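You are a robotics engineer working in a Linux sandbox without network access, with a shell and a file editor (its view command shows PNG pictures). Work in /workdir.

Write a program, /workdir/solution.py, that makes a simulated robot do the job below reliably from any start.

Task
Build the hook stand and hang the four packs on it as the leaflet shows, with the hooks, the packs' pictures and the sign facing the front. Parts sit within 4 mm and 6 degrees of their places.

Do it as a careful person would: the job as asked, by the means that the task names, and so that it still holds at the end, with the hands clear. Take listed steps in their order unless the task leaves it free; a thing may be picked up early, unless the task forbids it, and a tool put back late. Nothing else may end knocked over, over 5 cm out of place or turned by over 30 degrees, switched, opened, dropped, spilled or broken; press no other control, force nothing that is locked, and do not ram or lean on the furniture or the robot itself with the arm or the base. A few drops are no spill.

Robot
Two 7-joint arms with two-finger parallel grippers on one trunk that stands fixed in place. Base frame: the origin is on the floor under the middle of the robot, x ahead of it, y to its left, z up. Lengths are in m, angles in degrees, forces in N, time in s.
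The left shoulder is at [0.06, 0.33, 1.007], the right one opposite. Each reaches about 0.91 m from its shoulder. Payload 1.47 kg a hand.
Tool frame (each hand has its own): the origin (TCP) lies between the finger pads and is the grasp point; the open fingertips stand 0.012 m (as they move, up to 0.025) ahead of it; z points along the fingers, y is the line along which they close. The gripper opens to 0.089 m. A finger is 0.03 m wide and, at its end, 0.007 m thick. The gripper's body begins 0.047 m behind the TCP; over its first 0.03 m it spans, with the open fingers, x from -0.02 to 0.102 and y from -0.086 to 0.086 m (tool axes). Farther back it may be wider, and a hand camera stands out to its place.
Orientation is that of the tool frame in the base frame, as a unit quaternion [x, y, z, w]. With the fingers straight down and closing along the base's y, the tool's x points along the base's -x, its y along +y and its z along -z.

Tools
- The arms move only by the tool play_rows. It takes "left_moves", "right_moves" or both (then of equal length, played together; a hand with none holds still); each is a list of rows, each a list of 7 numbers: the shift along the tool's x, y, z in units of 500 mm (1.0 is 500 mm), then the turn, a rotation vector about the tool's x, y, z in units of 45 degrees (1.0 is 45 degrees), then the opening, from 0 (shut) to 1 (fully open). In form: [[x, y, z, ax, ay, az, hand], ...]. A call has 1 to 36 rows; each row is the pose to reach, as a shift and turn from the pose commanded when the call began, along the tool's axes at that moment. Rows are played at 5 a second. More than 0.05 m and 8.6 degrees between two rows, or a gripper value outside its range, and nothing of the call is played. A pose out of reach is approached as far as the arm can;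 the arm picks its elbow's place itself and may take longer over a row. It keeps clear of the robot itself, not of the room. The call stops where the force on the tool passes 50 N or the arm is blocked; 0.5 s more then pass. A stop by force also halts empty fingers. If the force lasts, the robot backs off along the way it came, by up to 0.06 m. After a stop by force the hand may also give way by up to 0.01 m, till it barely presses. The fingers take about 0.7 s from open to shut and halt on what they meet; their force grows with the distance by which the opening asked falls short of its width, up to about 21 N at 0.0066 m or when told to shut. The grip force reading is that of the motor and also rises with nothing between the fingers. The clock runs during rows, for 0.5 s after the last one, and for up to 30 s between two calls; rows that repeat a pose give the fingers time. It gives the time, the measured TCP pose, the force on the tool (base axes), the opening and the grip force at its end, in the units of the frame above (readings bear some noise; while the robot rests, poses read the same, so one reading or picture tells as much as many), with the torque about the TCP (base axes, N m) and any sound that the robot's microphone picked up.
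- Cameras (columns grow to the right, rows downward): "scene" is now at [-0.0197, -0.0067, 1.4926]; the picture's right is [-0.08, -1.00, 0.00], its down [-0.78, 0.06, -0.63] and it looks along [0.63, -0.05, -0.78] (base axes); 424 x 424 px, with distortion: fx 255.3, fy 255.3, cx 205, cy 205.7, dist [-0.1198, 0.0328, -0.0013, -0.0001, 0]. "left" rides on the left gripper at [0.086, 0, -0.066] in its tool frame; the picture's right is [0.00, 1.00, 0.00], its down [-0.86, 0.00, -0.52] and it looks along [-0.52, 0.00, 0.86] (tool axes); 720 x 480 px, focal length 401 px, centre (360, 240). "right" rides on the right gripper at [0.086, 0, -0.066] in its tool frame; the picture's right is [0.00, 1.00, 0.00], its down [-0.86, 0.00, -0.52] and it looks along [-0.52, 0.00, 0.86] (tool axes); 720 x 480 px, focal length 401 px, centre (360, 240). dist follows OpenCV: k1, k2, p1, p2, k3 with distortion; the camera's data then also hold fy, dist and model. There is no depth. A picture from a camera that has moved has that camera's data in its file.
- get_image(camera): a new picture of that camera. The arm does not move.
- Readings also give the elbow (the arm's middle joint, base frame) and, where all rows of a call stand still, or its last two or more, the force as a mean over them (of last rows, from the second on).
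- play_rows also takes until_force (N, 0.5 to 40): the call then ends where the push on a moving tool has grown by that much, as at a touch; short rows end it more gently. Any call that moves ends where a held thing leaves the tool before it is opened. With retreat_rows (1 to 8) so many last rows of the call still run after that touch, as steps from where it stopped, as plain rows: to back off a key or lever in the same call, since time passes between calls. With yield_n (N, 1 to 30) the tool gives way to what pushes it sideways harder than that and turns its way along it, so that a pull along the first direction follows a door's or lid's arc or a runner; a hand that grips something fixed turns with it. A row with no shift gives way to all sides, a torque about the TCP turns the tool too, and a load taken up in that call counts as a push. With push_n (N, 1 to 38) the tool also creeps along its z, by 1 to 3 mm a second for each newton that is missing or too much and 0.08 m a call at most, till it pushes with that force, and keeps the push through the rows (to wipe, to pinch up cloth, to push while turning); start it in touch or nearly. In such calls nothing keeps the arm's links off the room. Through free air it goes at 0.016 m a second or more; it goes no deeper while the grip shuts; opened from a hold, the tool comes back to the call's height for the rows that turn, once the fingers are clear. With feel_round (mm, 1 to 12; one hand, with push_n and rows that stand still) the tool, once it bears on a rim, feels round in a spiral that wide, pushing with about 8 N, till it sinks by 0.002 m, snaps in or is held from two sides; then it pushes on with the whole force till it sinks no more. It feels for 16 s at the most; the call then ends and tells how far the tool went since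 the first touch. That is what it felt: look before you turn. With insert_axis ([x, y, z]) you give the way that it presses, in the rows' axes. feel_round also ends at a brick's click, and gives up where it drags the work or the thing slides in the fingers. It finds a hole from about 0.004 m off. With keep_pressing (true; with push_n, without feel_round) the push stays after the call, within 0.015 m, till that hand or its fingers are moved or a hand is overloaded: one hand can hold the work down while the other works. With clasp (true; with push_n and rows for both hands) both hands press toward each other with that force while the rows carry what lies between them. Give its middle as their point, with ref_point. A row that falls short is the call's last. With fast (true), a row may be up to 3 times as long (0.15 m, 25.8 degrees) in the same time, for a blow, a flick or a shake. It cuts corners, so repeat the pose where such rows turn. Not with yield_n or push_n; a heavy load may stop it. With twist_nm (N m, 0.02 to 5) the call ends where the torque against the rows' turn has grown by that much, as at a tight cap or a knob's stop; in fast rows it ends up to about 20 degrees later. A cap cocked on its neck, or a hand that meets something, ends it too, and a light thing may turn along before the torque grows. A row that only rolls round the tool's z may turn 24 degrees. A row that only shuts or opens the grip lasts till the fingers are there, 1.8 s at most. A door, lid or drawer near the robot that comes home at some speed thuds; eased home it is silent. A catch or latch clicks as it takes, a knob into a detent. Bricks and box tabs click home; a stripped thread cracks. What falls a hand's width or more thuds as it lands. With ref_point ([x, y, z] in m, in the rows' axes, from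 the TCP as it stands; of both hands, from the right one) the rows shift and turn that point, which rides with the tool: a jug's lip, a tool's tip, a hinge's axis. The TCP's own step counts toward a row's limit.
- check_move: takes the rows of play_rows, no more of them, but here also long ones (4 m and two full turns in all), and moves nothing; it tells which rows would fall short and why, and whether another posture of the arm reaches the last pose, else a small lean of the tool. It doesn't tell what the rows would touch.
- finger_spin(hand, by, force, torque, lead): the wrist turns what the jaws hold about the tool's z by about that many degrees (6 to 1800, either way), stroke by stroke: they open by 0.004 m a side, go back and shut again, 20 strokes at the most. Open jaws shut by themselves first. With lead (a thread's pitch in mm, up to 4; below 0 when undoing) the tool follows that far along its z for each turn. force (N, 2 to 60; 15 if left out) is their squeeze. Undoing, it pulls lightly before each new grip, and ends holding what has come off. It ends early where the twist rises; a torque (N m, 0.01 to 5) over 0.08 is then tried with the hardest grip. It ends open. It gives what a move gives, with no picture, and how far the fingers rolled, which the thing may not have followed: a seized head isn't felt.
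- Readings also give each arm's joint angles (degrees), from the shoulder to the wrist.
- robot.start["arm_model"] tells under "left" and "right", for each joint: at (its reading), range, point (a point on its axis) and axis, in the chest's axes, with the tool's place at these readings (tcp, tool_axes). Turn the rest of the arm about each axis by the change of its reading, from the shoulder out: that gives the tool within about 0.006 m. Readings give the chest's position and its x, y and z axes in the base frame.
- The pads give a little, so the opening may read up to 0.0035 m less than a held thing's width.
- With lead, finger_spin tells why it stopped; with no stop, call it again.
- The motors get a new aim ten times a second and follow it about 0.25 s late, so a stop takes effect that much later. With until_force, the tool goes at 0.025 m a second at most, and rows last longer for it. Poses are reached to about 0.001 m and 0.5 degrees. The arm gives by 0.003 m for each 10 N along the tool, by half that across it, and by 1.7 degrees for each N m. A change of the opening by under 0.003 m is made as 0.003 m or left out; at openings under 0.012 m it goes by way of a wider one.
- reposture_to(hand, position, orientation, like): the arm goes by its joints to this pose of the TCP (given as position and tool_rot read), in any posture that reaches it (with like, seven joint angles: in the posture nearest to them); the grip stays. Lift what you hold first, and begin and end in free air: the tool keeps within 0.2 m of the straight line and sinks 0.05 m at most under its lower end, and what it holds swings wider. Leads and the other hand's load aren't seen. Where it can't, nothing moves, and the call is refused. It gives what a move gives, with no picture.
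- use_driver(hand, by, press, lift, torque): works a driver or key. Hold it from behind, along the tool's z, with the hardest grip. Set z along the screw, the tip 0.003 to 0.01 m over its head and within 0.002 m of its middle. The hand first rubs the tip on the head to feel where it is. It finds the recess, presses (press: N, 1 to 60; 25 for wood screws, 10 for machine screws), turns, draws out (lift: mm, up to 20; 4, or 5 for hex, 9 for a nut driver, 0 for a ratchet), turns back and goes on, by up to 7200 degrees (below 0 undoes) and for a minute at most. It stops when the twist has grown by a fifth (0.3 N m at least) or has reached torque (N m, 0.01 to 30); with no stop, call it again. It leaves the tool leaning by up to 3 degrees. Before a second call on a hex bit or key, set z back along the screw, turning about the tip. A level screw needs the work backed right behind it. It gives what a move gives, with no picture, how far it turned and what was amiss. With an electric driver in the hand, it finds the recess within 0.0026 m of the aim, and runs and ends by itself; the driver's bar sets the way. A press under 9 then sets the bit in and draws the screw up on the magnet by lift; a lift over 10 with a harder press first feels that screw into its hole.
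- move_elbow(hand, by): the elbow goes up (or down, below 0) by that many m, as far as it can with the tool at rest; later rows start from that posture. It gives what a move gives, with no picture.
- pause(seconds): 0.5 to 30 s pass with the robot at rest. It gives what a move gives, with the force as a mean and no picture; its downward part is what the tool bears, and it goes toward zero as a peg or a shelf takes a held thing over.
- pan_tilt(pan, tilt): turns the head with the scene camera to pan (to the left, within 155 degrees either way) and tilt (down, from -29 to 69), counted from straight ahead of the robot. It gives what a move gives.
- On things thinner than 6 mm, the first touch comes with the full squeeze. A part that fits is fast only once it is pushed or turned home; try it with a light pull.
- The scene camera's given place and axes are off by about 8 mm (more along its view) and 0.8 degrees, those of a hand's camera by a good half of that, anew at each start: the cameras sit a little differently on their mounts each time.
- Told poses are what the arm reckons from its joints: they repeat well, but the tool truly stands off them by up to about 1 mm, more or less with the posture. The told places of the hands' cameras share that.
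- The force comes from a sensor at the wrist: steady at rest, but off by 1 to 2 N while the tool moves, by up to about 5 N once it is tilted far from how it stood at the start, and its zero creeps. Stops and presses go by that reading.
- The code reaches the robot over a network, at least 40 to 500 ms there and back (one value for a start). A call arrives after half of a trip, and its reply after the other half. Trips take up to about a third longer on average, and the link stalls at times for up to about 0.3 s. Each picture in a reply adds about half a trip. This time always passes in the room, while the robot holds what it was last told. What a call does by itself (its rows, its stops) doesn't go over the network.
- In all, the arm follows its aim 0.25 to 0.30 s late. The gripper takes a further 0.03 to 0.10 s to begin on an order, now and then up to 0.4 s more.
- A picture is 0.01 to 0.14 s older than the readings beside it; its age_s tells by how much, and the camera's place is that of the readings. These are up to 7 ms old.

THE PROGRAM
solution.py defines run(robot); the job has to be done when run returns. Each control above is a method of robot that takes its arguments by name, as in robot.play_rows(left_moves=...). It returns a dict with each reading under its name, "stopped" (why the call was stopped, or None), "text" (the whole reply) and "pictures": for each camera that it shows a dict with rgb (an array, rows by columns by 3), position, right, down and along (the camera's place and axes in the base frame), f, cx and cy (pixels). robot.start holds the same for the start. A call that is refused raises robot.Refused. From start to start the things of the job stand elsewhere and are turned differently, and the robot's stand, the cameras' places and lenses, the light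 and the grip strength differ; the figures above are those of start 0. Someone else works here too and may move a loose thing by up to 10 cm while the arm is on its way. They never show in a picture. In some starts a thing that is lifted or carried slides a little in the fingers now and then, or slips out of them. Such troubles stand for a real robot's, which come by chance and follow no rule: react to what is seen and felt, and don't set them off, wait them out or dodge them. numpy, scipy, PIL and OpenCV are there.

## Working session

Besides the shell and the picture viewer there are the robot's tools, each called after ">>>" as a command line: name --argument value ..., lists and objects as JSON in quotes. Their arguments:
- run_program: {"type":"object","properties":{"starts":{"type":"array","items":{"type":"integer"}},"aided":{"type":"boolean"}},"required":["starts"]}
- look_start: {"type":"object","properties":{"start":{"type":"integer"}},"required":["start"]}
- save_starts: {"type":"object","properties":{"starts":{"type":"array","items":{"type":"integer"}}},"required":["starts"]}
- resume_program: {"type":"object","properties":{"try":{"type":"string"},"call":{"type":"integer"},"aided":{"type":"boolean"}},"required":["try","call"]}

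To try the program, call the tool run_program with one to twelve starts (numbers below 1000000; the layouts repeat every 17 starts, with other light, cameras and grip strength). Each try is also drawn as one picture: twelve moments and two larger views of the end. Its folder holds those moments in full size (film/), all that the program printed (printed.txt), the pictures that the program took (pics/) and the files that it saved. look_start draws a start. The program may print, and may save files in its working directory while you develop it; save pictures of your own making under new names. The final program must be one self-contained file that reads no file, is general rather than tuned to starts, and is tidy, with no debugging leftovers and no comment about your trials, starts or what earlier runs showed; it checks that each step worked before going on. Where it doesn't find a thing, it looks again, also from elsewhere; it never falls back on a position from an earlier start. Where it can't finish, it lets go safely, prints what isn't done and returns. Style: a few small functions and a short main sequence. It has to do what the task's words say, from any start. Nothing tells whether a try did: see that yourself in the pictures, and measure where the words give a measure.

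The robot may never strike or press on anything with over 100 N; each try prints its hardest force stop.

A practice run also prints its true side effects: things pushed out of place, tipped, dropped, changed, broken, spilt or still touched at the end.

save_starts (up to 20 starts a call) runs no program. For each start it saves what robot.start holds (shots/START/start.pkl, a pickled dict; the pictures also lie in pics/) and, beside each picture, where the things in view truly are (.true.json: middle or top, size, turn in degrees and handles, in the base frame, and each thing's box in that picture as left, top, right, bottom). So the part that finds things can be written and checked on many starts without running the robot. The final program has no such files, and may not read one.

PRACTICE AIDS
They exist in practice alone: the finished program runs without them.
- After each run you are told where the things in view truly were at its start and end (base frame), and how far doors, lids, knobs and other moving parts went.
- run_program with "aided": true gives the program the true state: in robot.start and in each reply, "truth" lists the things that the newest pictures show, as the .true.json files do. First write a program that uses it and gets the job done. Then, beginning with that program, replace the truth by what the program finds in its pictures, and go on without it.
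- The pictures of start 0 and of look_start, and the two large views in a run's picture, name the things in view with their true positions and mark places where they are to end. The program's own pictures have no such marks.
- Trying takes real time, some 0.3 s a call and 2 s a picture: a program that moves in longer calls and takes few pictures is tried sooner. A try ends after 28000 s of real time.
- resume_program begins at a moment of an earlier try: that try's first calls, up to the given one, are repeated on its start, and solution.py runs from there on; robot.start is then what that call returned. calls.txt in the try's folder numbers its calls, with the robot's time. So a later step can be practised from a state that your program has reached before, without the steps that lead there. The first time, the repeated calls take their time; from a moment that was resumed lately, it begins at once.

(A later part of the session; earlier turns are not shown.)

```bash
cd /workdir && cat src/5_*.py src/6_*.py
```

```text
# ---------------------------------------------------------------- finding the things

SEEN, SURE = 0.45, 0.6
LOOKOUTS = (((0.40, 0.22, 1.12), 10, 0), ((0.50, 0.04, 1.05), 90, 0),
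            ((0.64, 0.12, 1.05), 180, -25), ((0.55, 0.25, 1.05), -90, 0))


def look_round(bench, arm, aside=0.0):
    """Pictures from above all things, on the arm's side of the table."""
    views = []
    for (x, y, z), yaw, pitch in LOOKOUTS:
        bench.travel(arm, aimed((x, (y + aside) * arm.outward, z), yaw * arm.outward, pitch))
        views.append(arm.look(bench.parts))
    return views


def find_upright(part, views, together=True):
    """Searches the pictures for a thing that stands on the table, those with most of its colour first."""
    best = 0, None
    for view in sorted(views, key=lambda view: -view.colours[int(part.shape.spots[0, 6])].sum()):
        others = [other for other in views if together and other is not view]
        score = search(part, [*others, view], [shift(z=TABLE)], np.array([0.62, 0]), (0.35, 0.75))
        best = max(best, (score, part.pose), key=lambda found: found[0])
        if score > SURE:
            break
    part.pose = best[1]
    return best[0] > SEEN


def survey(bench):
    """Finds all things, and how each camera sits on its hand."""
    views, slack = [], {}
    for arm in bench.arms:
        views += look_round(bench, arm)
        arm.grey = np.median(views[-2].image[:300], axis=(0, 1))
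        own = {Part('pads', PADS, np.eye(4), arm): FIXED, arm: MOUNTED}
        fit(own, views[-4:], (35, 25, 12, 6, 3))
        slack.update(own)
    for part in (bench.base, bench.board, bench.sign, bench.bar, *bench.packs):
        if not find_upright(part, views, part is not bench.base):
            views += [view for arm in bench.arms for view in look_round(bench, arm, 0.2)]
            if not find_upright(part, views[-8:], False):
                raise Trouble(f'the {part.name} is not to be seen')
        slack[part] = ON_TABLE
        if part is bench.base:
            fit(slack, views, (16, 10, 6, 4, 3))
    fit(slack, views, (4, 3, 2.5))
    stock = [shift(x, 0.06, 0.012) for x in (0.045, -0.045)] \
        + [shift(x, -0.015, 0.05) @ turn('x', 2) for x in (0.072, 0.024, -0.024, -0.072)]
    for part, place in zip(bench.posts + bench.hooks, stock):
        part.pose, part.support = place, bench.board


def find_leaflet(bench, arm):
    for y in (-0.1, 0.1, -0.3):
        bench.travel(arm, aimed((0.52, y, 1.08), 5, 40))
        view = arm.look(bench.parts)
        if search(bench.leaflet, [view], [shift(z=TABLE) @ turn('z', -90)], np.array([0.95, y]), (0.25, 0.4), 12) > 0.5:
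            return view
        bench.leaflet.pose = None
    raise Trouble('the leaflet is not to be seen')


def read_leaflet(bench):
    """The packs from left to right, as the leaflet's view from above shows them."""
    arm, leaflet = bench.arms[1], bench.leaflet
    first = find_leaflet(bench, arm)
    marks = MM * np.array([[on_leaflet(152.5 + 0.3 * seat + right, up) for right in range(-7, 8) for up in range(-92, -81)]
                           for seat in SEATS])
    for distance in (0.3, 0.38):
        bench.travel(arm, aimed(apply(leaflet.pose, marks.mean((0, 1))), 5, 35) @ shift(*-apply(arm.mount, np.array([0, 0, distance]))))
        view = arm.look(bench.parts)
        fit({leaflet: ON_TABLE}, [first, view], (12, 8, 5, 3))
        rows, columns, _ = view.lookup(apply(view.carrier(leaflet) @ leaflet.pose, marks))
        shares = np.array([view.colours[int(pack.shape.spots[0, 6]), rows, columns].mean(1) for pack in bench.packs])
        order = max(permutations(range(4)), key=lambda order: shares[order, range(4)].sum())
        if (shares[order, range(4)] > 0.05).sum() >= 3:
            return [bench.packs[k] for k in order]
    raise Trouble('the leaflet cannot be read')


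def refit(part, views):
    """Brings the pose of a part at rest up to date; tells whether the pictures show it there."""
    before, loose = part.pose, SEATED if part.support else ON_TABLE
    trials = ((loose if part.support else UNMOVED, (6, 4, 3, 2.5), SURE), (loose, (6, 4, 3, 2.5), SEEN),
              (loose, (16, 10, 6, 4, 3), SEEN))
    for slack, radii, enough in trials if views else ():
        fit({part: slack}, views, radii)
        if agreement(part, views) > enough:
            return True
        part.pose = before
    return False


def slips(part, directions):
    """Poses of a held part after it has slid between the pads in one of the directions, or turned between them."""
    slides = [shift(*way * direction @ part.holder.tool[:3, :3] * (1, 0, 1))
              for way, direction in product(np.arange(0, 0.03, 0.002), directions)]
    turns = [nudge(np.radians([0, 0, 0, 0, angle, 0]), about) for angle in (2, -2, 4, -4, 7, -7, 10, -10, 14, -14)
             for about in (pivot(part), apply(part.pose, part.shape.middle))]
    return (slides + turns) @ part.pose


def track(part, views, directions):
    """Brings the pose of a held part up to date, taking a slip only on good evidence; tells whether it is seen."""
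    before = part.pose
    share = 0.8 * sum(len(view.model_edges(part, view.parts)[0]) for view in views) / len(part.shape.edges)
    best = best_fit(part, views, GRIPPED if views[0].arm is part.holder else SLID, [before]), part.pose
    while best[0] < 0.85 and (score := best_fit(part, views, SLID, slips(part, directions), share)) > best[0] + 0.1:
        best = score, part.pose
    part.pose = best[1] if best[0] > SEEN else before
    return best[0] > SEEN


def look_closely(bench, part, starts):
    """Whether two near pictures show the part at one of the poses, or lying about there."""
    views = list(islice(bench.look_about(bench.nearer(part.middle), part.middle, 0.15 + 0.6 * part.shape.size), 2))
    if not views:
        return False
    near, rests = part.middle, part.shape.rests
    found = [(best_fit(part, views, FALLEN if len(rests) > 1 else ON_TABLE, starts, 0.25), part.pose)]
    if found[0][0] < 0.8 and near[2] < TABLE + 0.12:
        found.append((search(part, views[::-1], rests, near, 0.03 + part.shape.size / 2), part.pose))
    score, part.pose = max(found, key=itemgetter(0))
    return score > SURE


def wide_views(bench, near):
    """Pictures of the table round a place and then of all of it, each with how far from there to search."""
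    arm = bench.nearer(near)
    for view in islice(bench.look_about(arm, np.array([*near[:2], TABLE]), 0.42, 0.8), 2):
        yield view, 0.3
    for arm, aside in product((arm, bench.other(arm)), (0, 0.2)):
        yield from ((view, 1.0) for view in look_round(bench, arm, aside))


def locate(bench, part):
    """Finds the part again: about where it was or just below, else nearby, else anywhere on the table."""
    before, support, near = part.world, part.support, part.middle
    height = apply(before, part.shape.skin)[:, 2].min() - TABLE
    starts = [shift(z=-fall) @ before for fall in np.arange(0, np.clip(height, MM, 0.08), 0.003)]
    if support:
        starts += between(before @ inv(part.freed) @ before, part.freed, 0.003)
    bench.nearer(near).grip(OPEN)
    part.settle(before)
    if look_closely(bench, part, starts):
        return
    for view, reach in wide_views(bench, near):
        if search(part, [view], part.shape.rests, near, reach) > 0.35 and look_closely(bench, part, [part.pose]):
            return
    part.settle(before, support)
    raise Trouble(f'the {part.name} is not to be seen')


# ---------------------------------------------------------------- taking and putting

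class Seat:
    """Where a part goes. where() gives the pose in which to let go of it, from its supports as last seen.

    out: the way till it is free of them. raised: how much higher it travels along that way.
    press: how far to push it down beyond. sag: how it settles once let go. All in mm and degrees.
    """

    def __init__(self, where, out, supports=(), hover=25, raised=0, press=2, sag=0, cost=0):
        self.where, self.supports, self.sag, self.cost = where, supports, turn('x', sag), cost
        self.axis, self.raised, self.pressed = np.array(out) / norm(out), shift(z=raised * MM), shift(z=-press * MM)
        self.depth, self.hover = norm(out) * MM, (norm(out) + hover) * MM

    def at(self, out):
        return self.raised @ self.where() @ shift(*self.axis * out)

    def holds(self, part, within):
        return not part.holder and np.less(part.misfit(self.where() @ self.sag), (within, 2000 * within)).all()


def on_table(where, cost=0):
    return Seat(lambda: where, (0, 0, 15), press=1.5, cost=cost)


def has_hold(arm, grasp):
    return -0.002 < arm.width - grasp.width < 0.003


def reach_for(bench, arm, part, grasp):
    """Shuts the fingers on the part, after a look at whether it is still there."""
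    arm.grip(grasp.width + SPARE)
    bench.travel(arm, part.world @ grasp.entry @ shift(z=-STAND_OFF))
    if not refit(part, [arm.look(bench.parts)]):
        raise Trouble(f'the {part.name} is not where it was')
    arm.slide(part.world @ grasp.entry @ shift(z=0.01 - STAND_OFF))
    if arm.slide(part.world @ grasp.entry, until_force=5):
        arm.grip(grasp.width - part.shape.squeeze)
    if not has_hold(arm, grasp):
        arm.grip(grasp.width + SPARE)
        arm.back_off()
        raise Trouble(f'the fingers did not get hold of the {part.name}')


def take(bench, arm, part, grasp):
    reach_for(bench, arm, part, grasp)
    lift, off = part.freed @ inv(part.world), inv(arm.tool) @ part.world @ grasp.entry
    part.pose = shift(off[0, 3], 0, off[2, 3]) @ turn('y', np.degrees(rotvec(off)[1])) @ inv(grasp.tool)
    part.holder, part.grasp, part.support = arm, grasp, None
    arm.slide(lift @ arm.aim, until_force=10)
    check_hold(part)


def check_hold(part):
    if not has_hold(part.holder, part.grasp):
        raise Trouble(f'the {part.name} has slipped out of the fingers')


def side_view(bench, part, seat):
    """A picture of the held part and the stand by the other hand's camera, in a list; empty if there is none."""
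    arm, closing = bench.other(part.holder), part.holder.tool[:3, 1]
    view = None if arm.is_at(arm.rest) else arm.look(bench.parts)
    for distance in (0.34, 0.42, 0.5):
        view = view or bench.inspect(arm, apply(seat.at(seat.depth), part.shape.middle), distance,
                                     lambda sight: abs(sight @ closing) > 0.5)
    if view:
        fit({view: SWAYING, **{known: FIXED for known in bench.parts if bench.base in (known, known.support)}}, [view])
    return [view] if view else []


def watch(bench, part, seat, pushed=False):
    """Sees where the seat is and how the part sits in the fingers, where a push may also have shifted it."""
    views = [part.holder.look(bench.parts)]
    check_hold(part)
    for support in seat.supports:
        if not refit(support, views) and support is bench.base and len(views[0].model_edges(support, bench.parts)[0]) > 80:
            raise Trouble('the base is not where it was')
    if part.shape.is_long and seat.supports:
        views = side_view(bench, part, seat) + views * (part.shape is POST) or views
    return track(part, views, [DOWN] + [seat.where()[:3, :3] @ seat.axis] * pushed)


def let_go(arm, part):
    part.settle(part.world)
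    arm.grip(arm.width + 0.011)
    arm.back_off()


def insert(bench, part, seat, twin):
    """Lines the part up by sight and eases it home; where it catches, it is drawn back and tried a little aside."""
    def tool(where, aside=(0, 0)):
        return where @ shift(*aside) @ twin @ inv(part.pose)

    arm = part.holder
    for aside in 0.8 * MM * np.array([(0, 0), (0, 0), (0, 1), (0, -1), (1, 0), (-1, 0)]):
        for out in (0.004, 0.002):
            if not watch(bench, part, seat):
                raise Trouble(f'the {part.name} has slid too far in the fingers')
            arm.slide(tool(seat.at(seat.depth + out), aside), until_force=8)
        home = tool(seat.at(0), aside)
        play({arm: between(arm.aim, home, 0.003) + between(home, tool(seat.pressed @ seat.where(), aside), 0.003)},
             until_force=5)
        watch(bench, part, seat, pushed=True)
        if part.misfit(seat.where())[0] < 0.004:
            return
        arm.slide(tool(seat.at(seat.depth + 0.01)), until_force=10)
    raise Trouble(f'the {part.name} does not go home')


def carry(bench, part, plan):
    """Takes the part, unless it is held already, puts it on the plan's seat and sees where it came to rest."""
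    _, arm, grasp, seat, twin = plan
    if not part.holder:
        for post in (post for post in bench.posts if post in seat.supports):
            refit(post, list(islice(bench.look_about(arm, apply(post.world, np.array([0, 0, 0.19])), 0.17), 2)))
        take(bench, arm, part, grasp)
    bench.travel(arm, seat.at(seat.hover) @ twin @ inv(part.pose))
    if seat.supports:
        insert(bench, part, seat, twin)
    else:
        if not part.shape.is_long:
            watch(bench, part, seat)
        arm.slide(seat.pressed @ seat.where() @ twin @ inv(part.pose), step=0.003, until_force=4)
        check_hold(part)
    let_go(arm, part)
    part.settle(seat.where() @ seat.sag @ twin, bench.base if seat.supports else None)
    if not refit(part, [arm.look(bench.parts)]):
        locate(bench, part)


def free_places(bench, part, rest, keep_out):
    """Poses in which the part can rest clear of all else on the table, and how clear."""
    points = np.vstack([bench.skins(part, bench.leaflet), *keep_out])[:, :2]
    taken = cKDTree(np.unique(np.round(points / 0.008), axis=0) * 0.008)
    middle = bench.leaflet.pose[:2, 3] - apply(rest, part.shape.middle)[:2]
    places = np.array([shift(*middle + spot) @ turn('z', yaw) @ rest for yaw in range(0, 360, 30)
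                       for spot in product(np.arange(-0.58, -0.19, 0.025), np.arange(-0.64, 0.65, 0.04))])
    skin = part.shape.skin[::1 + len(part.shape.skin) // 100]
    skins = skin @ places[:, :3, :3].transpose(0, 2, 1) + places[:, None, :3, 3]
    clear = taken.query(skins[..., :2])[0].min(1) * bench.on_table(skins).all(1)
    return places[clear > 0.04], clear[clear > 0.04]


def onward_costs(bench, part, seat, grasps):
    """By rest, arm and grasp: the cost of getting the part to its seat, setting it down on the way where need be."""
    points, way = bench.skins(part), np.array([seat.at(seat.hover), seat.at(0)])
    held = np.array([[min((arm.strain(way[1] @ twin @ grasp.tool) for twin in part.shape.twins
                           if can_work(arm, way @ twin @ grasp.tool, grasp.width - 0.004, points)), default=np.inf)
                      for grasp in grasps] for arm in bench.arms])
    usable = np.array([[grasp.cost + lean(rest @ grasp.tool) if hand_fits([rest @ grasp.tool], grasp.width) else np.inf
                        for grasp in grasps] for rest in part.shape.rests])
    for _ in part.shape.rests:
        lying = (usable + held.min(0)).min(1, keepdims=True)
        held = np.minimum(held, 1 + (usable + lying).min(0))
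    return usable[:, None] + held


def relay(bench, part, seat, keep_out=()):
    """A plan to set the part down on the table, so turned that it is easiest to take on to its seat."""
    grasps = [grasp for grasp in part.shape.grasps if np.allclose(grasp.tool, grasp.entry)]
    best = np.inf, None
    for rest, onward in sorted(zip(part.shape.rests, onward_costs(bench, part, seat, grasps)), key=lambda pair: pair[1].min()):
        places, clear = free_places(bench, part, rest, keep_out)
        if onward.min() < best[0] and len(places):
            handiest = np.argwhere(onward < onward.min() + 1.5)
            costs = np.min([onward[a, g] + bench.arms[a].strain(places @ grasps[g].tool) for a, g in handiest], 0)
            costs += norm(places[:, :3, 3] - part.middle, axis=1) + 8 * np.maximum(0.09 - clear, 0)
            plan = bench.plan(part, [on_table(places[k], costs[k] - costs.min()) for k in np.argsort(costs)[:500]])
            if plan and plan.cost + costs.min() < best[0]:
                best = plan.cost + costs.min(), plan
    if not best[1]:
        raise Trouble(f'no grasp takes the {part.name} toward its place')
    return best[1]


def recover(bench, part):
    """Takes stock after a trouble: the part may have been dropped, and it or the base may have been moved."""
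    arm = part.holder
    if arm and not has_hold(arm, part.grasp):
        part.settle(part.world)
        arm.back_off()
    elif arm:
        bench.park(bench.other(arm))
        bench.park(arm)
    for thing in dict.fromkeys((part.support or bench.base, part)):
        if not thing.holder:
            locate(bench, thing)


def persist(bench, part, attempt):
    """Repeats attempt(count) till it tells of success."""
    troubled = False
    for count in range(12):
        try:
            if troubled:
                recover(bench, part)
            if attempt(count):
                return
            troubled = False
        except Trouble as trouble:
            print(f'Trying again: {trouble}.')
            troubled = True
    raise Trouble(f'the {part.name} could not be put in its place')


def place(bench, part, seat):
    """Gets the part to its seat; the more often it is seen there, the more of a misfit is put down to the cameras."""
    limits = chain((3, 3.5, 4, 5), repeat(6))

    def attempt(count):
        if not part.holder and part.misfit(seat.at(0))[0] < 0.035:
            part.settle(part.world, bench.base)
            if seat.holds(part, next(limits) * MM):
                return True
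        direct = not (part.holder and count % 3 == 2) and bench.plan(part, [seat])
        carry(bench, part, direct or relay(bench, part, seat))
        return False

    persist(bench, part, attempt)
```

```bash
cd /workdir && cat src/7_*.py dev/wrap.py; cat dev/dryfall.sh dev/dry.sh; ls dev
```

```text
# ---------------------------------------------------------------- bringing the base within reach

def heading(direction):
    return turn('z', np.degrees(np.arctan2(direction[1], direction[0])))


def towed(start, x, goal):
    """The base's poses while its socket at x is drawn straight to the goal and its other end trails."""
    socket, tail = np.array([x, 0.03, 0]), np.array([-x, 0, 0])
    way = [start]
    for point in np.linspace(apply(start, socket), (*goal[:2], TABLE), 9)[1:]:
        way.append(shift(*point) @ heading(point - apply(way[-1], tail)) @ heading(socket - tail).T @ shift(*-socket))
    return way


def outer_reaches(bench):
    """For the stand's outer posts, hooks and packs: each arm's cost of fetching it, and the choice of tool poses."""
    reaches = []
    for part, x, y, z, handover in ((bench.posts[0], 135, 30, 60, 3), (bench.hooks[0], 99, 30, 220, 3),
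                                    (bench.packs[0], 99, -55, 90, 0.7)):
        fetches = [(arm, handover * (arm is not bench.nearer(part.middle))) for arm in bench.arms]
        tools = [grasp.tool for grasp in part.shape.grasps
                 if not grasp.cost and not (part.shape.hangs and grasp.tool[1, 2] < -0.1)]
        reaches += [(fetches, shift(side * x * MM, y * MM, z * MM) @ tools) for side in (1, -1)]
    return reaches


def remoteness(reaches, where):
    """How hard it is to build on the base there, or a little farther off."""
    return sum(min(cost + arm.strain(shift(x=0.02) @ where @ tools).min() for arm, cost in fetches) ** 2
               for fetches, tools in reaches)


def tow_grasp(bench, x, way, points):
    options = [(arm.strain(way[0] @ grasp.tool) + arm.strain(way[-1] @ grasp.tool), arm, grasp)
               for arm, grasp in product(bench.arms, BASE.grasps)
               if grasp.tool[0, 3] * x > 0 and grasp.tool[2, 2] < -0.6 and not grasp.cost]
    for _, arm, grasp in sorted(options, key=itemgetter(0))[:12]:
        if all(can_work(arm, way[::step] @ grasp.tool, grasp.width, points) for step in (2, -2)):
            return arm, grasp
    return None


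def tow_plans(start):
    """Ways to walk the base to other places by one socket after the other; each leg is a socket's x and a way."""
    for back, aside, yaw, x in product(np.arange(0, 0.26, 0.03), np.arange(-0.12, 0.13, 0.04),
                                       (0, 20, -20, 40, -40), (0.135, -0.135)):
        goal = shift(-back, aside) @ start @ turn('z', yaw)
        first, second = apply(goal, np.array([(x, 0.03, 0), (-x, 0.03, 0)]))
        halfway = (first + apply(start, np.array([x, 0.03, 0]))) / 2
        for targets in ([first], [first, second], [halfway, second, first]):
            legs = []
            for socket, target in zip((x, -x, x), targets):
                legs.append((socket, towed(legs[-1][1][-1] if legs else start, socket, target)))
            yield legs


def in_the_way(part, legs, margin):
    points = apply(part.pose, part.shape.skin[::5]) * (1, 1, 0) + (0, 0, TABLE)
    gaps = [box_distance(BASE.boxes[:1], apply(inv(where), points)).min() for _, way in legs for where in way[::2]]
    return min(gaps) < min(0.02, gaps[0] - 0.003) or gaps[-1] < margin


def plan_towing(bench):
    """The legs that bring the base within reach with least ado, and the things to be set aside for them."""
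    reaches = outer_reaches(bench)
    best = remoteness(reaches, bench.base.pose) - 0.3, [], []
    plans = [(remoteness(reaches, legs[-1][1][-1]) + sum(0.15 + apart(way[0], way[-1])[0] for _, way in legs), legs)
             for legs in (tow_plans(bench.base.pose) if best[0] > 0.2 else ())]
    for cost, legs in sorted(plans, key=itemgetter(0)):
        if cost >= best[0]:
            break
        if bench.on_table(apply(legs[-1][1][-1], BASE.skin)).all() and not in_the_way(bench.board, legs, 0.03):
            things = [part for part in (bench.sign, bench.bar, *bench.packs) if in_the_way(part, legs, 0.04)]
            points = bench.skins(bench.base, *things)
            if cost + 0.4 * len(things) < best[0] and all(tow_grasp(bench, *leg, points) for leg in legs):
                best = cost + 0.4 * len(things), legs, things
    return best[1:]


def tow(bench, x, goal):
    base = bench.base
    hold = tow_grasp(bench, x, towed(base.pose, x, goal), bench.skins(base))
    if not hold:
        raise Trouble('no hand gets at the socket')
    arm, grasp = hold
    reach_for(bench, arm, base, grasp)
    held = inv(base.pose) @ arm.aim
    way = towed(base.pose, x, goal) @ held
    play({arm: [tool for a, b in zip(way, way[1:]) for tool in between(a, b, 0.01)][:36]}, until_force=25)
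    reached = arm.tool @ inv(held)
    base.pose = shift(*reached[:2, 3], TABLE) @ heading(reached[:3, 0])
    let_go(arm, base)
    locate(bench, base)


def set_aside(bench, part, legs):
    swept = [apply(where, BASE.skin) for _, way in legs for where in way[::2]]

    def attempt(_):
        if part.holder or in_the_way(part, legs, 0.03):
            carry(bench, part, relay(bench, part, on_table(legs[-1][1][-1] @ shift(0, 0.03, 0.2)), swept))
        return not in_the_way(part, legs, 0.03)

    persist(bench, part, attempt)


def bring_base(bench):
    """Draws the base nearer if the arms could not build on it where it is."""
    def attempt(count):
        legs, things = plan_towing(bench)
        for part in things:
            set_aside(bench, part, legs)
        for x, way in legs:
            tow(bench, x, apply(way[-1], np.array([x, 0.03, 0])))
        return not legs or count > 2

    persist(bench, bench.base, attempt)


# ---------------------------------------------------------------- the job

def in_socket(bench, x):
    return Seat(lambda: bench.base.pose @ shift(x, 0.03, 0.008), (0, 0, 42), [bench.base])


def on_pins(bench, height):
    def where():
        a, b = sorted((apply(post.pose, np.array([0, 0, 0.2])) for post in bench.posts), key=itemgetter(0))
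        return bench.base.pose @ shift(*(a + b)[:2] / 2, height * MM) @ heading(b - a)
    return Seat(where, (0, 0, 210 - height), bench.posts, hover=35)


def on_bar(bench, x):
    def where():
        bar = max(bench.bar.pose @ BAR.twins, key=lambda bar: bar[0, 0])
        return bench.base.pose @ shift(*apply(bar, np.array([x, 0, 21]) * MM)) @ heading(bar[:3, 0])
    return Seat(where, (0, 0, 20), [bench.base, bench.bar], sag=2.7)


def on_hook(bench, hook):
    def where():
        x, _, z = apply(hook.pose, ROD.mean(0) * MM)
        return bench.base.pose @ shift(x, -0.007, z - 0.089)
    return Seat(where, (0, -33, 1.3), [bench.base, hook], raised=3.5, press=0.5)


def build(bench, parts, seats):
    """One step of the leaflet: each part to its seat, the handiest first."""
    todo = dict(zip(parts, seats))
    while todo:
        plans = {part: bench.plan(part, [seat]) for part, seat in todo.items()}
        part = min(plans, key=lambda part: plans[part].cost if plans[part] else np.inf)
        place(bench, part, todo.pop(part))
        bench.todo.remove(part)


def stand_clear(bench):
    """Sets down whatever is still held and takes the hands away."""
    for arm in sorted(bench.arms, key=lambda arm: not bench.load(arm)):
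        for part in bench.load(arm):
            with suppress(Trouble):
                carry(bench, part, relay(bench, part, on_table(part.world)))
    for arm in bench.arms:
        with suppress(Trouble):
            bench.park(arm)


def run(robot):
    bench = Bench(robot)
    try:
        survey(bench)
        packs = read_leaflet(bench)
        bring_base(bench)
        build(bench, bench.posts, [in_socket(bench, x) for x in (0.135, -0.135)])
        build(bench, [bench.bar], [on_pins(bench, 168)])
        build(bench, bench.hooks, [on_bar(bench, x) for x in SEATS])
        build(bench, packs, [on_hook(bench, hook) for hook in bench.hooks])
        build(bench, [bench.sign], [on_pins(bench, 190)])
    except (Trouble, robot.Refused) as trouble:
        print(f'Stopped: {trouble}. Not done: {", ".join(part.name for part in bench.todo)}.')
    stand_clear(bench)


# ======== dev logging
import pickle, time, traceback
np.set_printoptions(suppress=True, linewidth=200, precision=1)
TRUTH = []; NCALL = [0]; B = []
_N = dict(base='stand base', board='parts board', cross='cross bar', sign='offer sign', red='hair tie pack', green='dental floss pack', yellow='plaster pack', purple='lip balm pack', leaflet='leaflet', post='stand post', hook='display hook')
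def terr(p):
    c = [t for t in TRUTH if t['name'] == _N.get(p.name.split()[0])]
    if not c or p.pose is None: return ''
    t = min(c, key=lambda t: norm(p.middle - t['centre'])); W = p.world; n = 360 / len(p.shape.twins)
    return 'err %s yaw %.1f tilt %.1f/%s' % ((p.middle - t['centre']) * 1000, (np.degrees(np.arctan2(W[1, 0], W[0, 0])) - t['yaw'] + n / 2) % n - n / 2, np.degrees(np.arccos(min(W[2, 2], 1))), t['tilt'])
def six(T): return '%s%s' % (T[:3, 3] * 1000, np.degrees(rotvec(T)))
def overlay(v, parts, s=2):
    im = cv2.resize(np.uint8(v.image)[..., ::-1], None, fx=s, fy=s, interpolation=cv2.INTER_CUBIC)
    for p in parts:
        if p.pose is None: continue
        for u in v.pixels(v.model_edges(p, v.parts)[0]): cv2.circle(im, tuple(int(round(a)) for a in (u + .5) * s - .5), 1, (0, 255, 0), -1)
    return im[::-1, ::-1]
class Spy:
    def __init__(s, robot): s.r = robot; s.start = dict(robot.start); s.start['pictures'] = dict(s.start.get('pictures') or {}); [s.start['pictures'].update(robot.get_image(camera=c)['pictures']) for c in ('left', 'right') if c not in s.start['pictures']]; s.Refused = robot.Refused; s.pending = None
    def flush(s):
        if s.pending:
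            v, n = s.pending; s.pending = None
            cv2.imwrite(f'ov{n:03d}.jpg', overlay(v, v.parts))
    def __getattr__(s, name):
        def call(**kw):
            s.flush()
            try: r = getattr(s.r, name)(**kw)
            except s.Refused as e: print('  REFUSED', name, e); raise
            NCALL[0] += 1
            if name == 'get_image': TRUTH[:] = r.get('truth', []); s.picture = r
            if name in ('play_rows', 'reposture_to'):
                side = kw.get('hand') or ('left' if 'left_moves' in kw else 'right')
                opt = {k: v for k, v in kw.items() if k in ('until_force', 'push_n', 'feel_round', 'yield_n')}
                if r['stopped'] or opt or r.get('sound') or r.get('sounds'):
                    print(f'  #{NCALL[0]} {name} {side} {opt} f', np.array(r[side + '_wrist_force']), 'w %.1f' % (r[side + '_grip_width'] * 1000), 'T', np.array(r[side + '_ft_torque']) * 100, (r['stopped'] or '')[:90], {k: v for k, v in r.items() if k not in s.start and k != 'truth' and 'allow' not in k and 'stopped' not in k} or '')
            return r
        return call
_look = Arm.look
def look(self, parts):
    v = _look(self, parts); v.n = NCALL[0]; self.robot.pending = v, v.n
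    pickle.dump(dict(side=self.side, picture=self.robot.picture['pictures'][self.side], truth=list(TRUTH), width=self.width, mount=self.mount, told_mount=self.told_mount, grey=getattr(self, 'grey', None),
                     parts=[(p.name, p.pose, p.holder and p.holder.side, p.support and p.support.name) for p in parts]), open(f'v{v.n:03d}.pkl', 'wb'))
    return v
Arm.look = look
_init = Bench.__init__
def init(self, robot): _init(self, robot); B.append(self)
Bench.__init__ = init
_reach = reach_for
def reach_for(bench, arm, part, g):
    T = part.world @ g.entry
    print(f'#{NCALL[0]} PLAN', part.name, arm.side, 'w %.0f' % (g.width * 1000), 'at', g.tool[:3, 3] * 1000, 'tilt %.0f' % np.degrees(np.arcsin(T[2, 0])), 'cam', g.tool[:3, 0], 'cost %.1f' % g.cost, 'cpu %.0f' % time.process_time())
    return _reach(bench, arm, part, g)
_refit = refit
def refit(p, views, *a, **k):
    o = p.world; ok = _refit(p, views, *a, **k)
    if not views: print('  NOVIEW', p.name); return ok
    print(f'  v{views[-1].n} fit', p.name + '*' * bool(p.holder), 'moved', six(inv(o) @ p.world), 'agree %.2f' % agreement(p, views), terr(p), '' if ok else 'UNSEEN')
    return ok
_track = track
def track(p, views, d):
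    o = p.world; ok = _track(p, views, d)
    print(f'  v{views[-1].n} track', p.name + '*' * (views[0].arm is not p.holder), 'moved', six(inv(o) @ p.world), 'agree %.2f' % agreement(p, views), terr(p), '' if ok else 'UNSEEN', six(views[0].mount) if views[0].arm is not p.holder else '')
    return ok
_side_view = side_view
def side_view(*a):
    r = _side_view(*a)
    if not r: print('  NOSIDE')
    return r
_locate = locate
def locate(b, p):
    o = p.world; print(f'#{NCALL[0]} LOCATE', p.name); _locate(b, p); print(f'  #{NCALL[0]} located, moved', six(inv(o) @ p.world), terr(p))
_best_fit = best_fit
def best_fit(p, views, slack, starts, share=0):
    r = _best_fit(p, views, slack, starts, share)
    if share and NCALL[0] > 32: print(f'  v{views[-1].n} best', p.name, len(views), '%.2f' % r, p.middle * 1000, terr(p), 'cpu %.0f' % time.process_time())
    return r
_plan_towing = plan_towing
def plan_towing(b):
    legs, things = _plan_towing(b)
    print('TOW %.2f' % remoteness(outer_reaches(b), b.base.pose), [(x, *np.rint(way[-1][:2, 3] * 1000).tolist(), round(np.degrees(np.arctan2(way[-1][1, 0], way[-1][0, 0])))) for x, way in legs], [p.name for p in things])
    return legs, things
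_misfit = Part.misfit
def misfit(self, where):
    r = _misfit(self, where)
    if r[0] < .035: print('  misfit', self.name, '%.1f %.1fdeg' % (r[0] * 1000, r[1]), (inv(where) @ self.world)[:3, 3] * 1000)
    return r
Part.misfit = misfit
def report(robot):
    robot.pan_tilt(pan=0, tilt=45); T = robot.get_image(camera='scene').get('truth')
    if not T: return
    get = lambda n: [t for t in T if t['name'] == n]
    b = get('stand base')[0]; posts = get('stand post'); Bp = shift(*b['centre'][:2], TABLE) @ turn('z', b['yaw'])
    if len(posts) == 2:
        d = np.subtract(posts[0]['centre'], posts[1]['centre']); d *= np.sign(d @ Bp[:3, 0])
        if abs(norm(d) - .27) < .005: Bp = shift(*b['centre'][:2], TABLE) @ heading(d)
    want = [('stand post', (x, 30, 109), 90) for x in (-135, 135)] + [('cross bar', (0, 30, 181), 180)] + [('display hook', (x, -.5, 180.5), 360) for x in SEATS] + [(_N[c], (x, -8, 136), 360) for c, x in zip(('red', 'green', 'yellow', 'purple'), SEATS)] + [('offer sign', (0, 30, 219), 360)]
    out = []; good = True
    for n, w, m in want:
        if not get(n): out.append(n + ' ?'); good = False; continue
        t = min(get(n), key=lambda t: norm(apply(inv(Bp), np.array(t['centre'])) * 1000 - w)); e = apply(inv(Bp), np.array(t['centre'])) * 1000 - w; y = (t['yaw'] - b['yaw'] + m / 2) % m - m / 2
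        good &= norm(e) < 4 and np.hypot(y, t['tilt']) < 6
        out.append('%s %.0f,%.0f,%.0f/%.0f/%d' % (n.split()[-1], *e + 0., y, t['tilt']))
    print('RESULT', 'OK' if good else 'BAD', ' '.join(out).replace('-0', '0'))
def restore(bench, run, n):
    import glob
    A = {a.side: a for a in bench.arms}; P = {p.name: p for p in bench.parts}
    for f in sorted(glob.glob(f'/workdir/runs/{run}*/v*.pkl')):
        if int(f[-7:-4]) > n: break
        D = pickle.load(open(f, 'rb')); a = A[D['side']]; a.mount, a.told_mount, a.grey = D['mount'], D['told_mount'], D['grey']
    for name, T, h, s in D['parts']:
        P[name].pose, P[name].holder, P[name].support = T, A.get(h), P.get(s)
    for a in bench.arms:
        a.opening = a.width
        for p in bench.load(a):
            p.grasp = min(p.shape.grasps, key=lambda g: norm(g.tool @ p.pose - np.eye(4))); a.opening = max(0, p.grasp.width - p.shape.squeeze)
    NCALL[0] = n + 1
_run = run
def run(robot):
    spy = Spy(robot); t = time.time()
    try: _run(spy)
    except Exception: print(traceback.format_exc())
    spy.flush(); report(robot)
    print('END calls', NCALL[0], 'real %.0f cpu %.0f' % (time.time() - t, time.process_time())); print(' ' * 3000)
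cd /workdir; K=$1; N=$2; shift 2; echo "$@" | tr ' ' '\n' | OMP_NUM_THREADS=1 xargs -P2 -I{} sh -c "python3 dev/dryfall.py {} $K $N > tmp/df{} 2>&1"
for i in "$@"; do cat tmp/df$i; done | sort -s -k2,4
cd /workdir; rm -f tmp/a.png tmp/dd*; echo "$@" | tr ' ' '\n' | OMP_NUM_THREADS=1 xargs -P2 -I{} sh -c 'python3 dev/dry.py {} > tmp/dd{} 2>&1'
for i in "$@"; do cat tmp/dd$i; done
python3 -c "
import cv2,sys,numpy as np
T=[cv2.imread(f'tmp/dry{i}.png') for i in sys.argv[1:]]; w=2 if len(T)<5 else 3
while len(T)%w: T.append(T[0]*0)
cv2.imwrite('tmp/a.png',np.vstack([np.hstack(T[i:i+w]) for i in range(0,len(T),w)]))" "$@"
crop.py
dims.py
dry.py
dry.sh
dryfall.py
dryfall.sh
exp1.py
exp1b.py
exp2.py
held.py
hist.py
layouts.py
lib0.py
lib1.py
measure.py
mk.sh
mont.py
off.py
ortho.py
ov.py
packs.py
res.sh
slides.py
st.py
sub.py
t_col.py
t_feas.py
t_survey.py
tl.sh
tr.sh
why.py
wrap.py
x.sh
```

```bash
cd /workdir && grep -l "left the tool" runs/*/printed.txt; for f in $(grep -l "left the tool" runs/*/printed.txt); do echo $f; grep -B4 -A3 "left the tool" $f | cut -c1-200; done; cat dev/dryfall.py dev/why.py dev/st.py
```

```text
runs/016_start13/printed.txt
runs/016_start21/printed.txt
runs/020_start3/printed.txt
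runs/021_start16/printed.txt
runs/016_start13/printed.txt
  v64 fit cross bar moved [-0.3  0.1 -0. ][ 0.  0. -0.] agree 0.82 err [-0.6 -0.5  0.3] yaw -0.4 tilt 0.0/0 
  #66 play_rows right {'until_force': 5} f [0.1 0.  0.3] w 21.8 T [0. 3. 1.]  
  #68 play_rows right {'until_force': 10} f [-0.1 -0.2 -0.8] w 8.1 T [ 2.  0. -1.]  
  v70 fit cross bar* moved [0.5 0.  0.2][-0.  -0.7 -0. ] agree 0.87 err [-0.8 -0.6  1. ] yaw -0.5 tilt 0.6/0 
  #71 reposture_to right {} f [0.3 0.  0.6] w 0.0 T [ 0.  5. -1.] stopped (right hand): the held thing left the tool; the commanded pose is now the measured 
Traceback (most recent call last):
  File "solution.py", line 1242, in run
    try: _run(spy)
--
    arm.swing(posture)
    ~~~~~~~~~^^^^^^^^^
  File "solution.py", line 578, in swing
    raise Trouble(f'the {self.side} arm was stopped: {reply["stopped"]}')
<run_path>.Trouble: the right arm was stopped: stopped (right hand): the held thing left the tool; the commanded pose is now the measured one

RESULT BAD post -195,-53,4/24/0 post -465,-53,4/24/0 bar -214,-348,-168/-1/0 hook -164,-108,-140/24/1 hook -230,-108,-140/24/1 hook -296,-108,-140/24/1 hook -362,-108,-140/24/1 pack 330,-77,-88/5/0 pa
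END calls 71 real 196 cpu 27
runs/016_start21/printed.txt
  v58 fit cross bar moved [-0.6  0.1 -0.3][0.  0.  0.1] agree 0.71 err [ 0.9  0.8 -0.6] yaw 0.2 tilt 1.0/0 
#58 PLAN base right w 25 at [135.   34.4  52.1] tilt 20 cam [-0.  -0.9  0.3] cost 0.0 cpu 40
  v62 fit base moved [-0.5  0.1  0. ][ 0. -0.  0.] agree 0.85 err [-0.1  0.7  0.3] yaw -0.2 tilt 0.2/0 
  #64 play_rows right {'until_force': 5} f [-0.3 -0.5 -0.2] w 39.7 T [10. -2.  2.]  
  #66 play_rows right {'until_force': 25} f [-0.2 -1.  -0.6] w 0.0 T [17. -3.  2.] stopped in row 24 (right hand): the held thing left the tool; the commanded pose is now th 
  TOWED off [-38.   32.1  -0. ][-0. -0. -8.] err [ 0.5  1.4 -0. ] yaw -0.3 tilt 0.0/0
#72 PLAN base right w 25 at [-135.    30.    52.9] tilt -0 cam [-1.  0. -0.] cost 0.0 cpu 41
  v76 fit base moved [-0.   0.9  0.1][-0.  -0.   0.1] agree 0.68 err [-0.2  0.9  0.1] yaw -0.3 tilt 0.0/0 
runs/020_start3/printed.txt
#64 PLAN red pack right w 40 at [-0.  -0.  81.9] tilt 0 cam [-0. -1. -0.] cost 0.0 cpu 39
  v69 fit red pack moved [ 0.2  0.  -0.1][-0.  -0.   0.2] agree 0.98 err [0.  0.3 0.9] yaw -0.4 tilt 0.0/0 
  #71 play_rows right {'until_force': 5} f [0.6 0.2 0.3] w 54.0 T [-4.  6.  1.]  
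  #73 play_rows right {'until_force': 10} f [ 0.6  0.1 -0.2] w 39.6 T [-2.  7.  0.]  
  #74 reposture_to right {} f [ 0.3  0.  -0.1] w 36.7 T [-1.  4.  2.] stopped (right hand): the held thing left the tool; the commanded pose is now the measured 
Trying again: the right arm was stopped (right hand): the held thing left the tool; the commanded pose is now the measured one.
#75 LOCATE base
  v82 best base 2 0.92 [671.2 -56.9 765.7] err [0.2 0.1 0.7] yaw -0.1 tilt 0.2/0 cpu 40
  #82 located, moved [-0.4  0.1 -0. ][-0.1 -0.1  0. ] err [0.2 0.1 0.7] yaw -0.1 tilt 0.2/0
runs/021_start16/printed.txt
#206 PLAN hook 2 left w 15 at [-3.1  0.  13.7] tilt -10 cam [-1.   0.  -0.2] cost 0.0 cpu 72
  v212 fit hook 2 moved [-0.2 -0.9 -0. ][-0.1  0.4 -0.4] agree 0.95 err [-0.   0.9  1. ] yaw -0.2 tilt 2.0/2 
  #214 play_rows left {'until_force': 5} f [ 0.2 -0.1 -0.4] w 28.8 T [-1.  3.  2.]  
  #216 play_rows left {'until_force': 10} f [ 0.3 -0.1 -0.9] w 14.7 T [1. 5. 1.]  
  #218 reposture_to left {} f [-1.5  2.5 -5.8] w 0.0 T [-38. -17.   5.] stopped (left hand): the held thing left the tool; the commanded pose is now the measured  {'heard': 'thud'}
Trying again: the left arm was stopped (left hand): the held thing left the tool; the commanded pose is now the measured one.
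#219 LOCATE base
  v226 best base 2 0.89 [638.2 136.1 765.9] err [0.2 0.1 0.9] yaw -0.6 tilt 0.0/0 cpu 73
  #226 located, moved [-0.   0.3 -0.1][-0.  0.  0.] err [0.2 0.1 0.9] yaw -0.6 tilt 0.0/0
exec(open('/workdir/dev/dry.py').read().split("if __name__")[0])
i=int(sys.argv[1]); KINDS=sys.argv[2].split(','); REP=int(sys.argv[3]); rng=np.random.default_rng(i); _place=place; DONE=set()
def save(b): return [(p.pose,p.holder,p.support) for p in b.parts],[(a.joints,a.tool,a.aim,a.width,a.opening) for a in b.arms]
def load(b,S):
    for p,s in zip(b.parts,S[0]): p.pose,p.holder,p.support=s
    for a,s in zip(b.arms,S[1]): a.joints,a.tool,a.aim,a.width,a.opening=s
def place(b,p,seat):
    kind=[k for k in('post','bar','hook','pack','sign') if k in p.name][0]
    if kind in KINDS and kind not in DONE and (kind in('bar','sign') or rng.random()<.5 or sum(kind in q.name for q in b.todo)==1):
        DONE.add(kind); S=save(b); a0,a1=p.middle,apply(seat.at(0),p.shape.middle)
        for r,rest in list(enumerate(p.shape.rests))*REP:
            for _ in range(999):
                xy=(a0+(a1-a0)*rng.random()+rng.normal(0,.05,3))[:2]; yaw=rng.integers(360); T=turn('z',yaw)@rest; T=shift(*(xy-apply(T,p.shape.middle)[:2]))@T
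                for q in(b.base,b.board):
                    if box_distance(q.shape.boxes[:1],apply(inv(q.pose),np.array([[*xy,TABLE+.001]])))[0]<0: T=shift(z=q.shape.boxes[0,2,1]+.0002)@T
                sk=apply(T,p.shape.skin)
                if b.on_table(sk,0).all() and all(box_distance(q.shape.boxes,apply(inv(q.world),sk)).min()>0 for q in b.parts if q is not p): break
            p.settle(T); LOG.clear(); t=time.time()
            try: _place(b,p,seat); res='ok'
            except Exception as e: res='FAIL '+str(e)[14:50]; pickle.dump(dict(parts=[(p.name,p.pose,p.holder and p.holder.side,p.support and p.support.name,p.grasp and tuple(p.grasp)) for p in b.parts],arms=[(a.joints,a.tool,a.width,a.opening) for a in b.arms]),open(f'/workdir/tmp/state{i}{kind}{r}.pkl','wb'))
            _p(i,kind,'rest',r,np.int32(xy*1000),yaw,''.join(LOG).replace('.','').replace('sss','').replace(p.name.split()[0][:4]+':',''),res,'%.0fs'%(time.time()-t),flush=True); load(b,S)
        if DONE==set(KINDS): sys.exit()
    _place(b,p,seat)
r=R(); r.start=pickle.load(open(f'/workdir/shots/{i}/start.pkl','rb')); TR=truth(i); run(r)
exec(open('/workdir/dev/st.py').read())
import re
for arg in sys.argv[1:]:
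    i,kind,r=re.match(r'(\d+)(\D+)(\d)',arg).groups(); b=load(int(i),kind+r)
    p=min([p for p in b.parts if kind in p.name and not p.support],key=lambda p:norm(p.world[2,:3]-p.shape.rests[int(r)][2,:3])); pts=b.skins(p); T=p.world
    G0=[g for g in p.shape.grasps if hand_fits([T@g.entry],g.width)]; G1=[g for g in G0 if hand_fits([T@g.entry],g.width,pts)]; G2=[g for g in G1 if hand_fits([p.freed@g.entry,T@g.entry],g.width,pts)]
    G3=[(a,g) for g in G2 for a in b.arms if can_work(a,[p.freed@g.entry,T@g.entry],g.width,pts)]
    print(arg,p.name,'in base',apply(inv(b.base.pose),p.middle)*1000,'in board',apply(inv(b.board.pose),p.middle)[:2]*1000,len(G0),len(G1),len(G2),len(G3),sorted({(a.side[0],round(g.width*1000),int(round(np.degrees(np.arccos(-(T@g.tool)[2,2])),-1))) for a,g in G3})[:12])
for s,n in((HOOK,'hook'),(b.packs[0].shape,'pack')):
    U=np.array([[hand_fits([r@g.tool],g.width) for g in s.grasps if np.allclose(g.tool,g.entry)] for r in s.rests]).astype(int); print(n,U.shape); print(U@U.T)
exec(open('/workdir/dev/dry.py').read().split("if __name__")[0])
def load(i,tag=''):
    r=R(); r.start=pickle.load(open(f'/workdir/shots/{i}/start.pkl','rb')); b=Bench(r); D=pickle.load(open(f'/workdir/tmp/state{i}{tag}.pkl','rb'))
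    A={a.side:a for a in b.arms}; P={p.name:p for p in b.parts}
    for n,T,h,s,g in D['parts']: P[n].pose,P[n].holder,P[n].support,P[n].grasp=T,A.get(h),P.get(s),g and Grasp(*g)
    for a,(q,T,w,o) in zip(b.arms,D['arms']): a.joints,a.tool,a.aim,a.width,a.opening=q,T,T,w,o
    return b
print=_p
```

```bash
cd /workdir && cat dev/dry.py; ls runs | tail -50 | tr '\n' ' '; df -h /workdir | tail -1
```

```text
import pickle,sys,time,glob,os
exec(''.join(open(f).read() for f in sorted(glob.glob('/workdir/src/[1-9]*.py'))))
np.set_printoptions(suppress=True,precision=0,linewidth=200)
N={'base':'stand base','board':'parts board','cross bar':'cross bar','sign':'offer sign','red pack':'hair tie pack','green pack':'dental floss pack','yellow pack':'plaster pack','purple pack':'lip balm pack','leaflet':'leaflet'}
def truth(i):
    if i<9:
        T={t['name']:t for r in pickle.load(open(f'/workdir/runs/007_start{i}/survey.pkl','rb')) for t in r['truth']}
    else:
        d=[d for d in sorted(glob.glob(f'/workdir/runs/*_start{i}')) if glob.glob(d+'/v0*.pkl')][0]
        T={t['name']:t for f in sorted(glob.glob(d+'/v*.pkl'))[:10] for t in pickle.load(open(f,'rb'))['truth']}
    return {k:shift(*T[v]['centre'][:2],TABLE)@turn('z',T[v]['yaw']) for k,v in N.items()}
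class R: Refused=ValueError
LOG=[]
def swing(s,q): s.joints=q; s.tool=s.aim=s.forward(q)[0]; LOG.append('.')
Arm.swing=swing
def play(goals,**o):
    for a,g in goals.items():
        q=a.solve(g[-1],a.joints)
        if q is None: LOG.append('UNREACH')
        else: a.joints=q
        a.tool=a.aim=g[-1]; a.width=max(a.opening,W[0])
    return True
W=[0]
Arm.look=lambda s,p:type('V',(),dict(camera=s.tool@s.mount))
refit=track=locate=lambda *a,**k:True; fit=lambda *a:0; search=lambda *a,**k:1; six=terr=lambda *a:''
_reach=reach_for
def reach_for(b,a,p,g):
    W[0]=g.width; T=p.world@g.entry; LOG.append(' %s:%s%.0f'%(p.name.split()[0][:4],a.side[0],np.degrees(np.arccos(min(-T[2,2],1))))+('@%.0f'%(g.tool[0,3]*1000) if p.shape in(BAR,SIGN) else '')); _reach(b,a,p,g)
_sv=side_view
def side_view(*a):
    r=_sv(*a); LOG.append('s' if r else 'NOSIDE'); return r
_pt=plan_towing
def plan_towing(b):
    l,t=_pt(b); LOG.append(' TOW%.1f'%remoteness(outer_reaches(b),b.base.pose)); return l,t
_route=Bench.route
def route(b,a,q):
    try: return _route(b,a,q)
    except Trouble:
        P=b.obstacles(a); _p('NOWAY',np.degrees(a.joints),np.degrees(q),a.tool[:3,3]*1000,a.forward(q)[0][:3,3]*1000,[[round(gap(*s,P)*1000) for s in b.solids(a,j)] for j in (a.joints,q)]); raise
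Bench.route=route
def survey(b):
    B[:]=[b]
    for p in b.parts: p.pose=TR.get(p.name)
    for p,T in zip(b.posts+b.hooks,[shift(x,.06,.012) for x in(.045,-.045)]+[shift(x,-.015,.05)@turn('x',2) for x in(.072,.024,-.024,-.072)]): p.pose,p.support=T,b.board
    B.append(outer_reaches(b))
read_leaflet=lambda b:[b.packs[k] for k in(0,2,1,3)]
B=[]; _p=print
def print(*a):
    if 'rying' in a[0] and os.environ.get('STOP','1')=='1': raise ValueError(a[0])
    if 'TOWED' not in a[0]: _p(*a)
def draw(b,i):
    im=np.full((300,560,3),235,'u1'); L=b.leaflet.pose[:3,3]; px=lambda P:np.int32(np.c_[280-(P[:,1]-L[1])*400,290-(P[:,0]-.3)*400])
    cv2.polylines(im,[px(np.array([(L[0]-.61,L[1]-.7),(L[0]-.61,L[1]+.7)])),px(np.array([(L[0],L[1]-.31),(L[0]-.12,L[1]-.31),(L[0]-.12,L[1]+.31),(L[0],L[1]+.31)]))],False,(0,0,0))
    for a in b.arms: cv2.circle(im,tuple(map(int,px(a.points[:1])[0])),int(.68*400),(200,200,200))
    C=dict(base=(160,130,0),board=(70,130,200),cross=(0,0,0),sign=(0,180,255),red=(0,0,255),green=(0,160,0),yellow=(0,220,220),purple=(200,0,140),post=(90,90,90),hook=(90,90,90))
    for p in b.parts[:-1]:
        c=C[p.name.split()[0]]
        for u in px(apply(p.world,p.shape.skin)): cv2.circle(im,tuple(map(int,u)),1,c,-1)
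    for p in [p for p in b.parts[:-1] if p.name in TR]: cv2.polylines(im,[cv2.convexHull(px(apply(TR[p.name],p.shape.skin)))],True,C[p.name.split()[0]])
    cv2.putText(im,str(i),(5,20),0,.7,(0,0,0),2); cv2.imwrite(f'/workdir/tmp/dry{i}.png',im)
if __name__=='__main__':
  for i in map(int,sys.argv[1:]):
    r=R(); r.start=pickle.load(open(f'/workdir/shots/{i}/start.pkl','rb')); TR=truth(i); t=time.time(); LOG.clear()
    try: run(r)
    except Exception as e: LOG.append(' FAIL '+repr(e))
    _p(i,''.join(LOG),'%.0fs'%(time.time()-t),'remote %.3f'%remoteness(B[1],B[0].base.pose),flush=True)
    draw(B[0],i)
002_start1 003_start0 004_start0 005_start0 006_start11 007_start0 007_start1 007_start2 007_start3 007_start4 007_start5 007_start6 007_start7 007_start8 008_start9 009_start9 010_start9 011_start9 012_start9 013_start9 014_start1 014_start9 015_start1 016_start10 016_start11 016_start12 016_start13 016_start14 016_start15 016_start16 016_start19 016_start21 016_start22 017_start22 018_start22 019_start22 020_start0 020_start10 020_start13 020_start3 021_start0 021_start13 021_start16 021_start19 /dev/vda        252G  5.3G   76G   7% /
```

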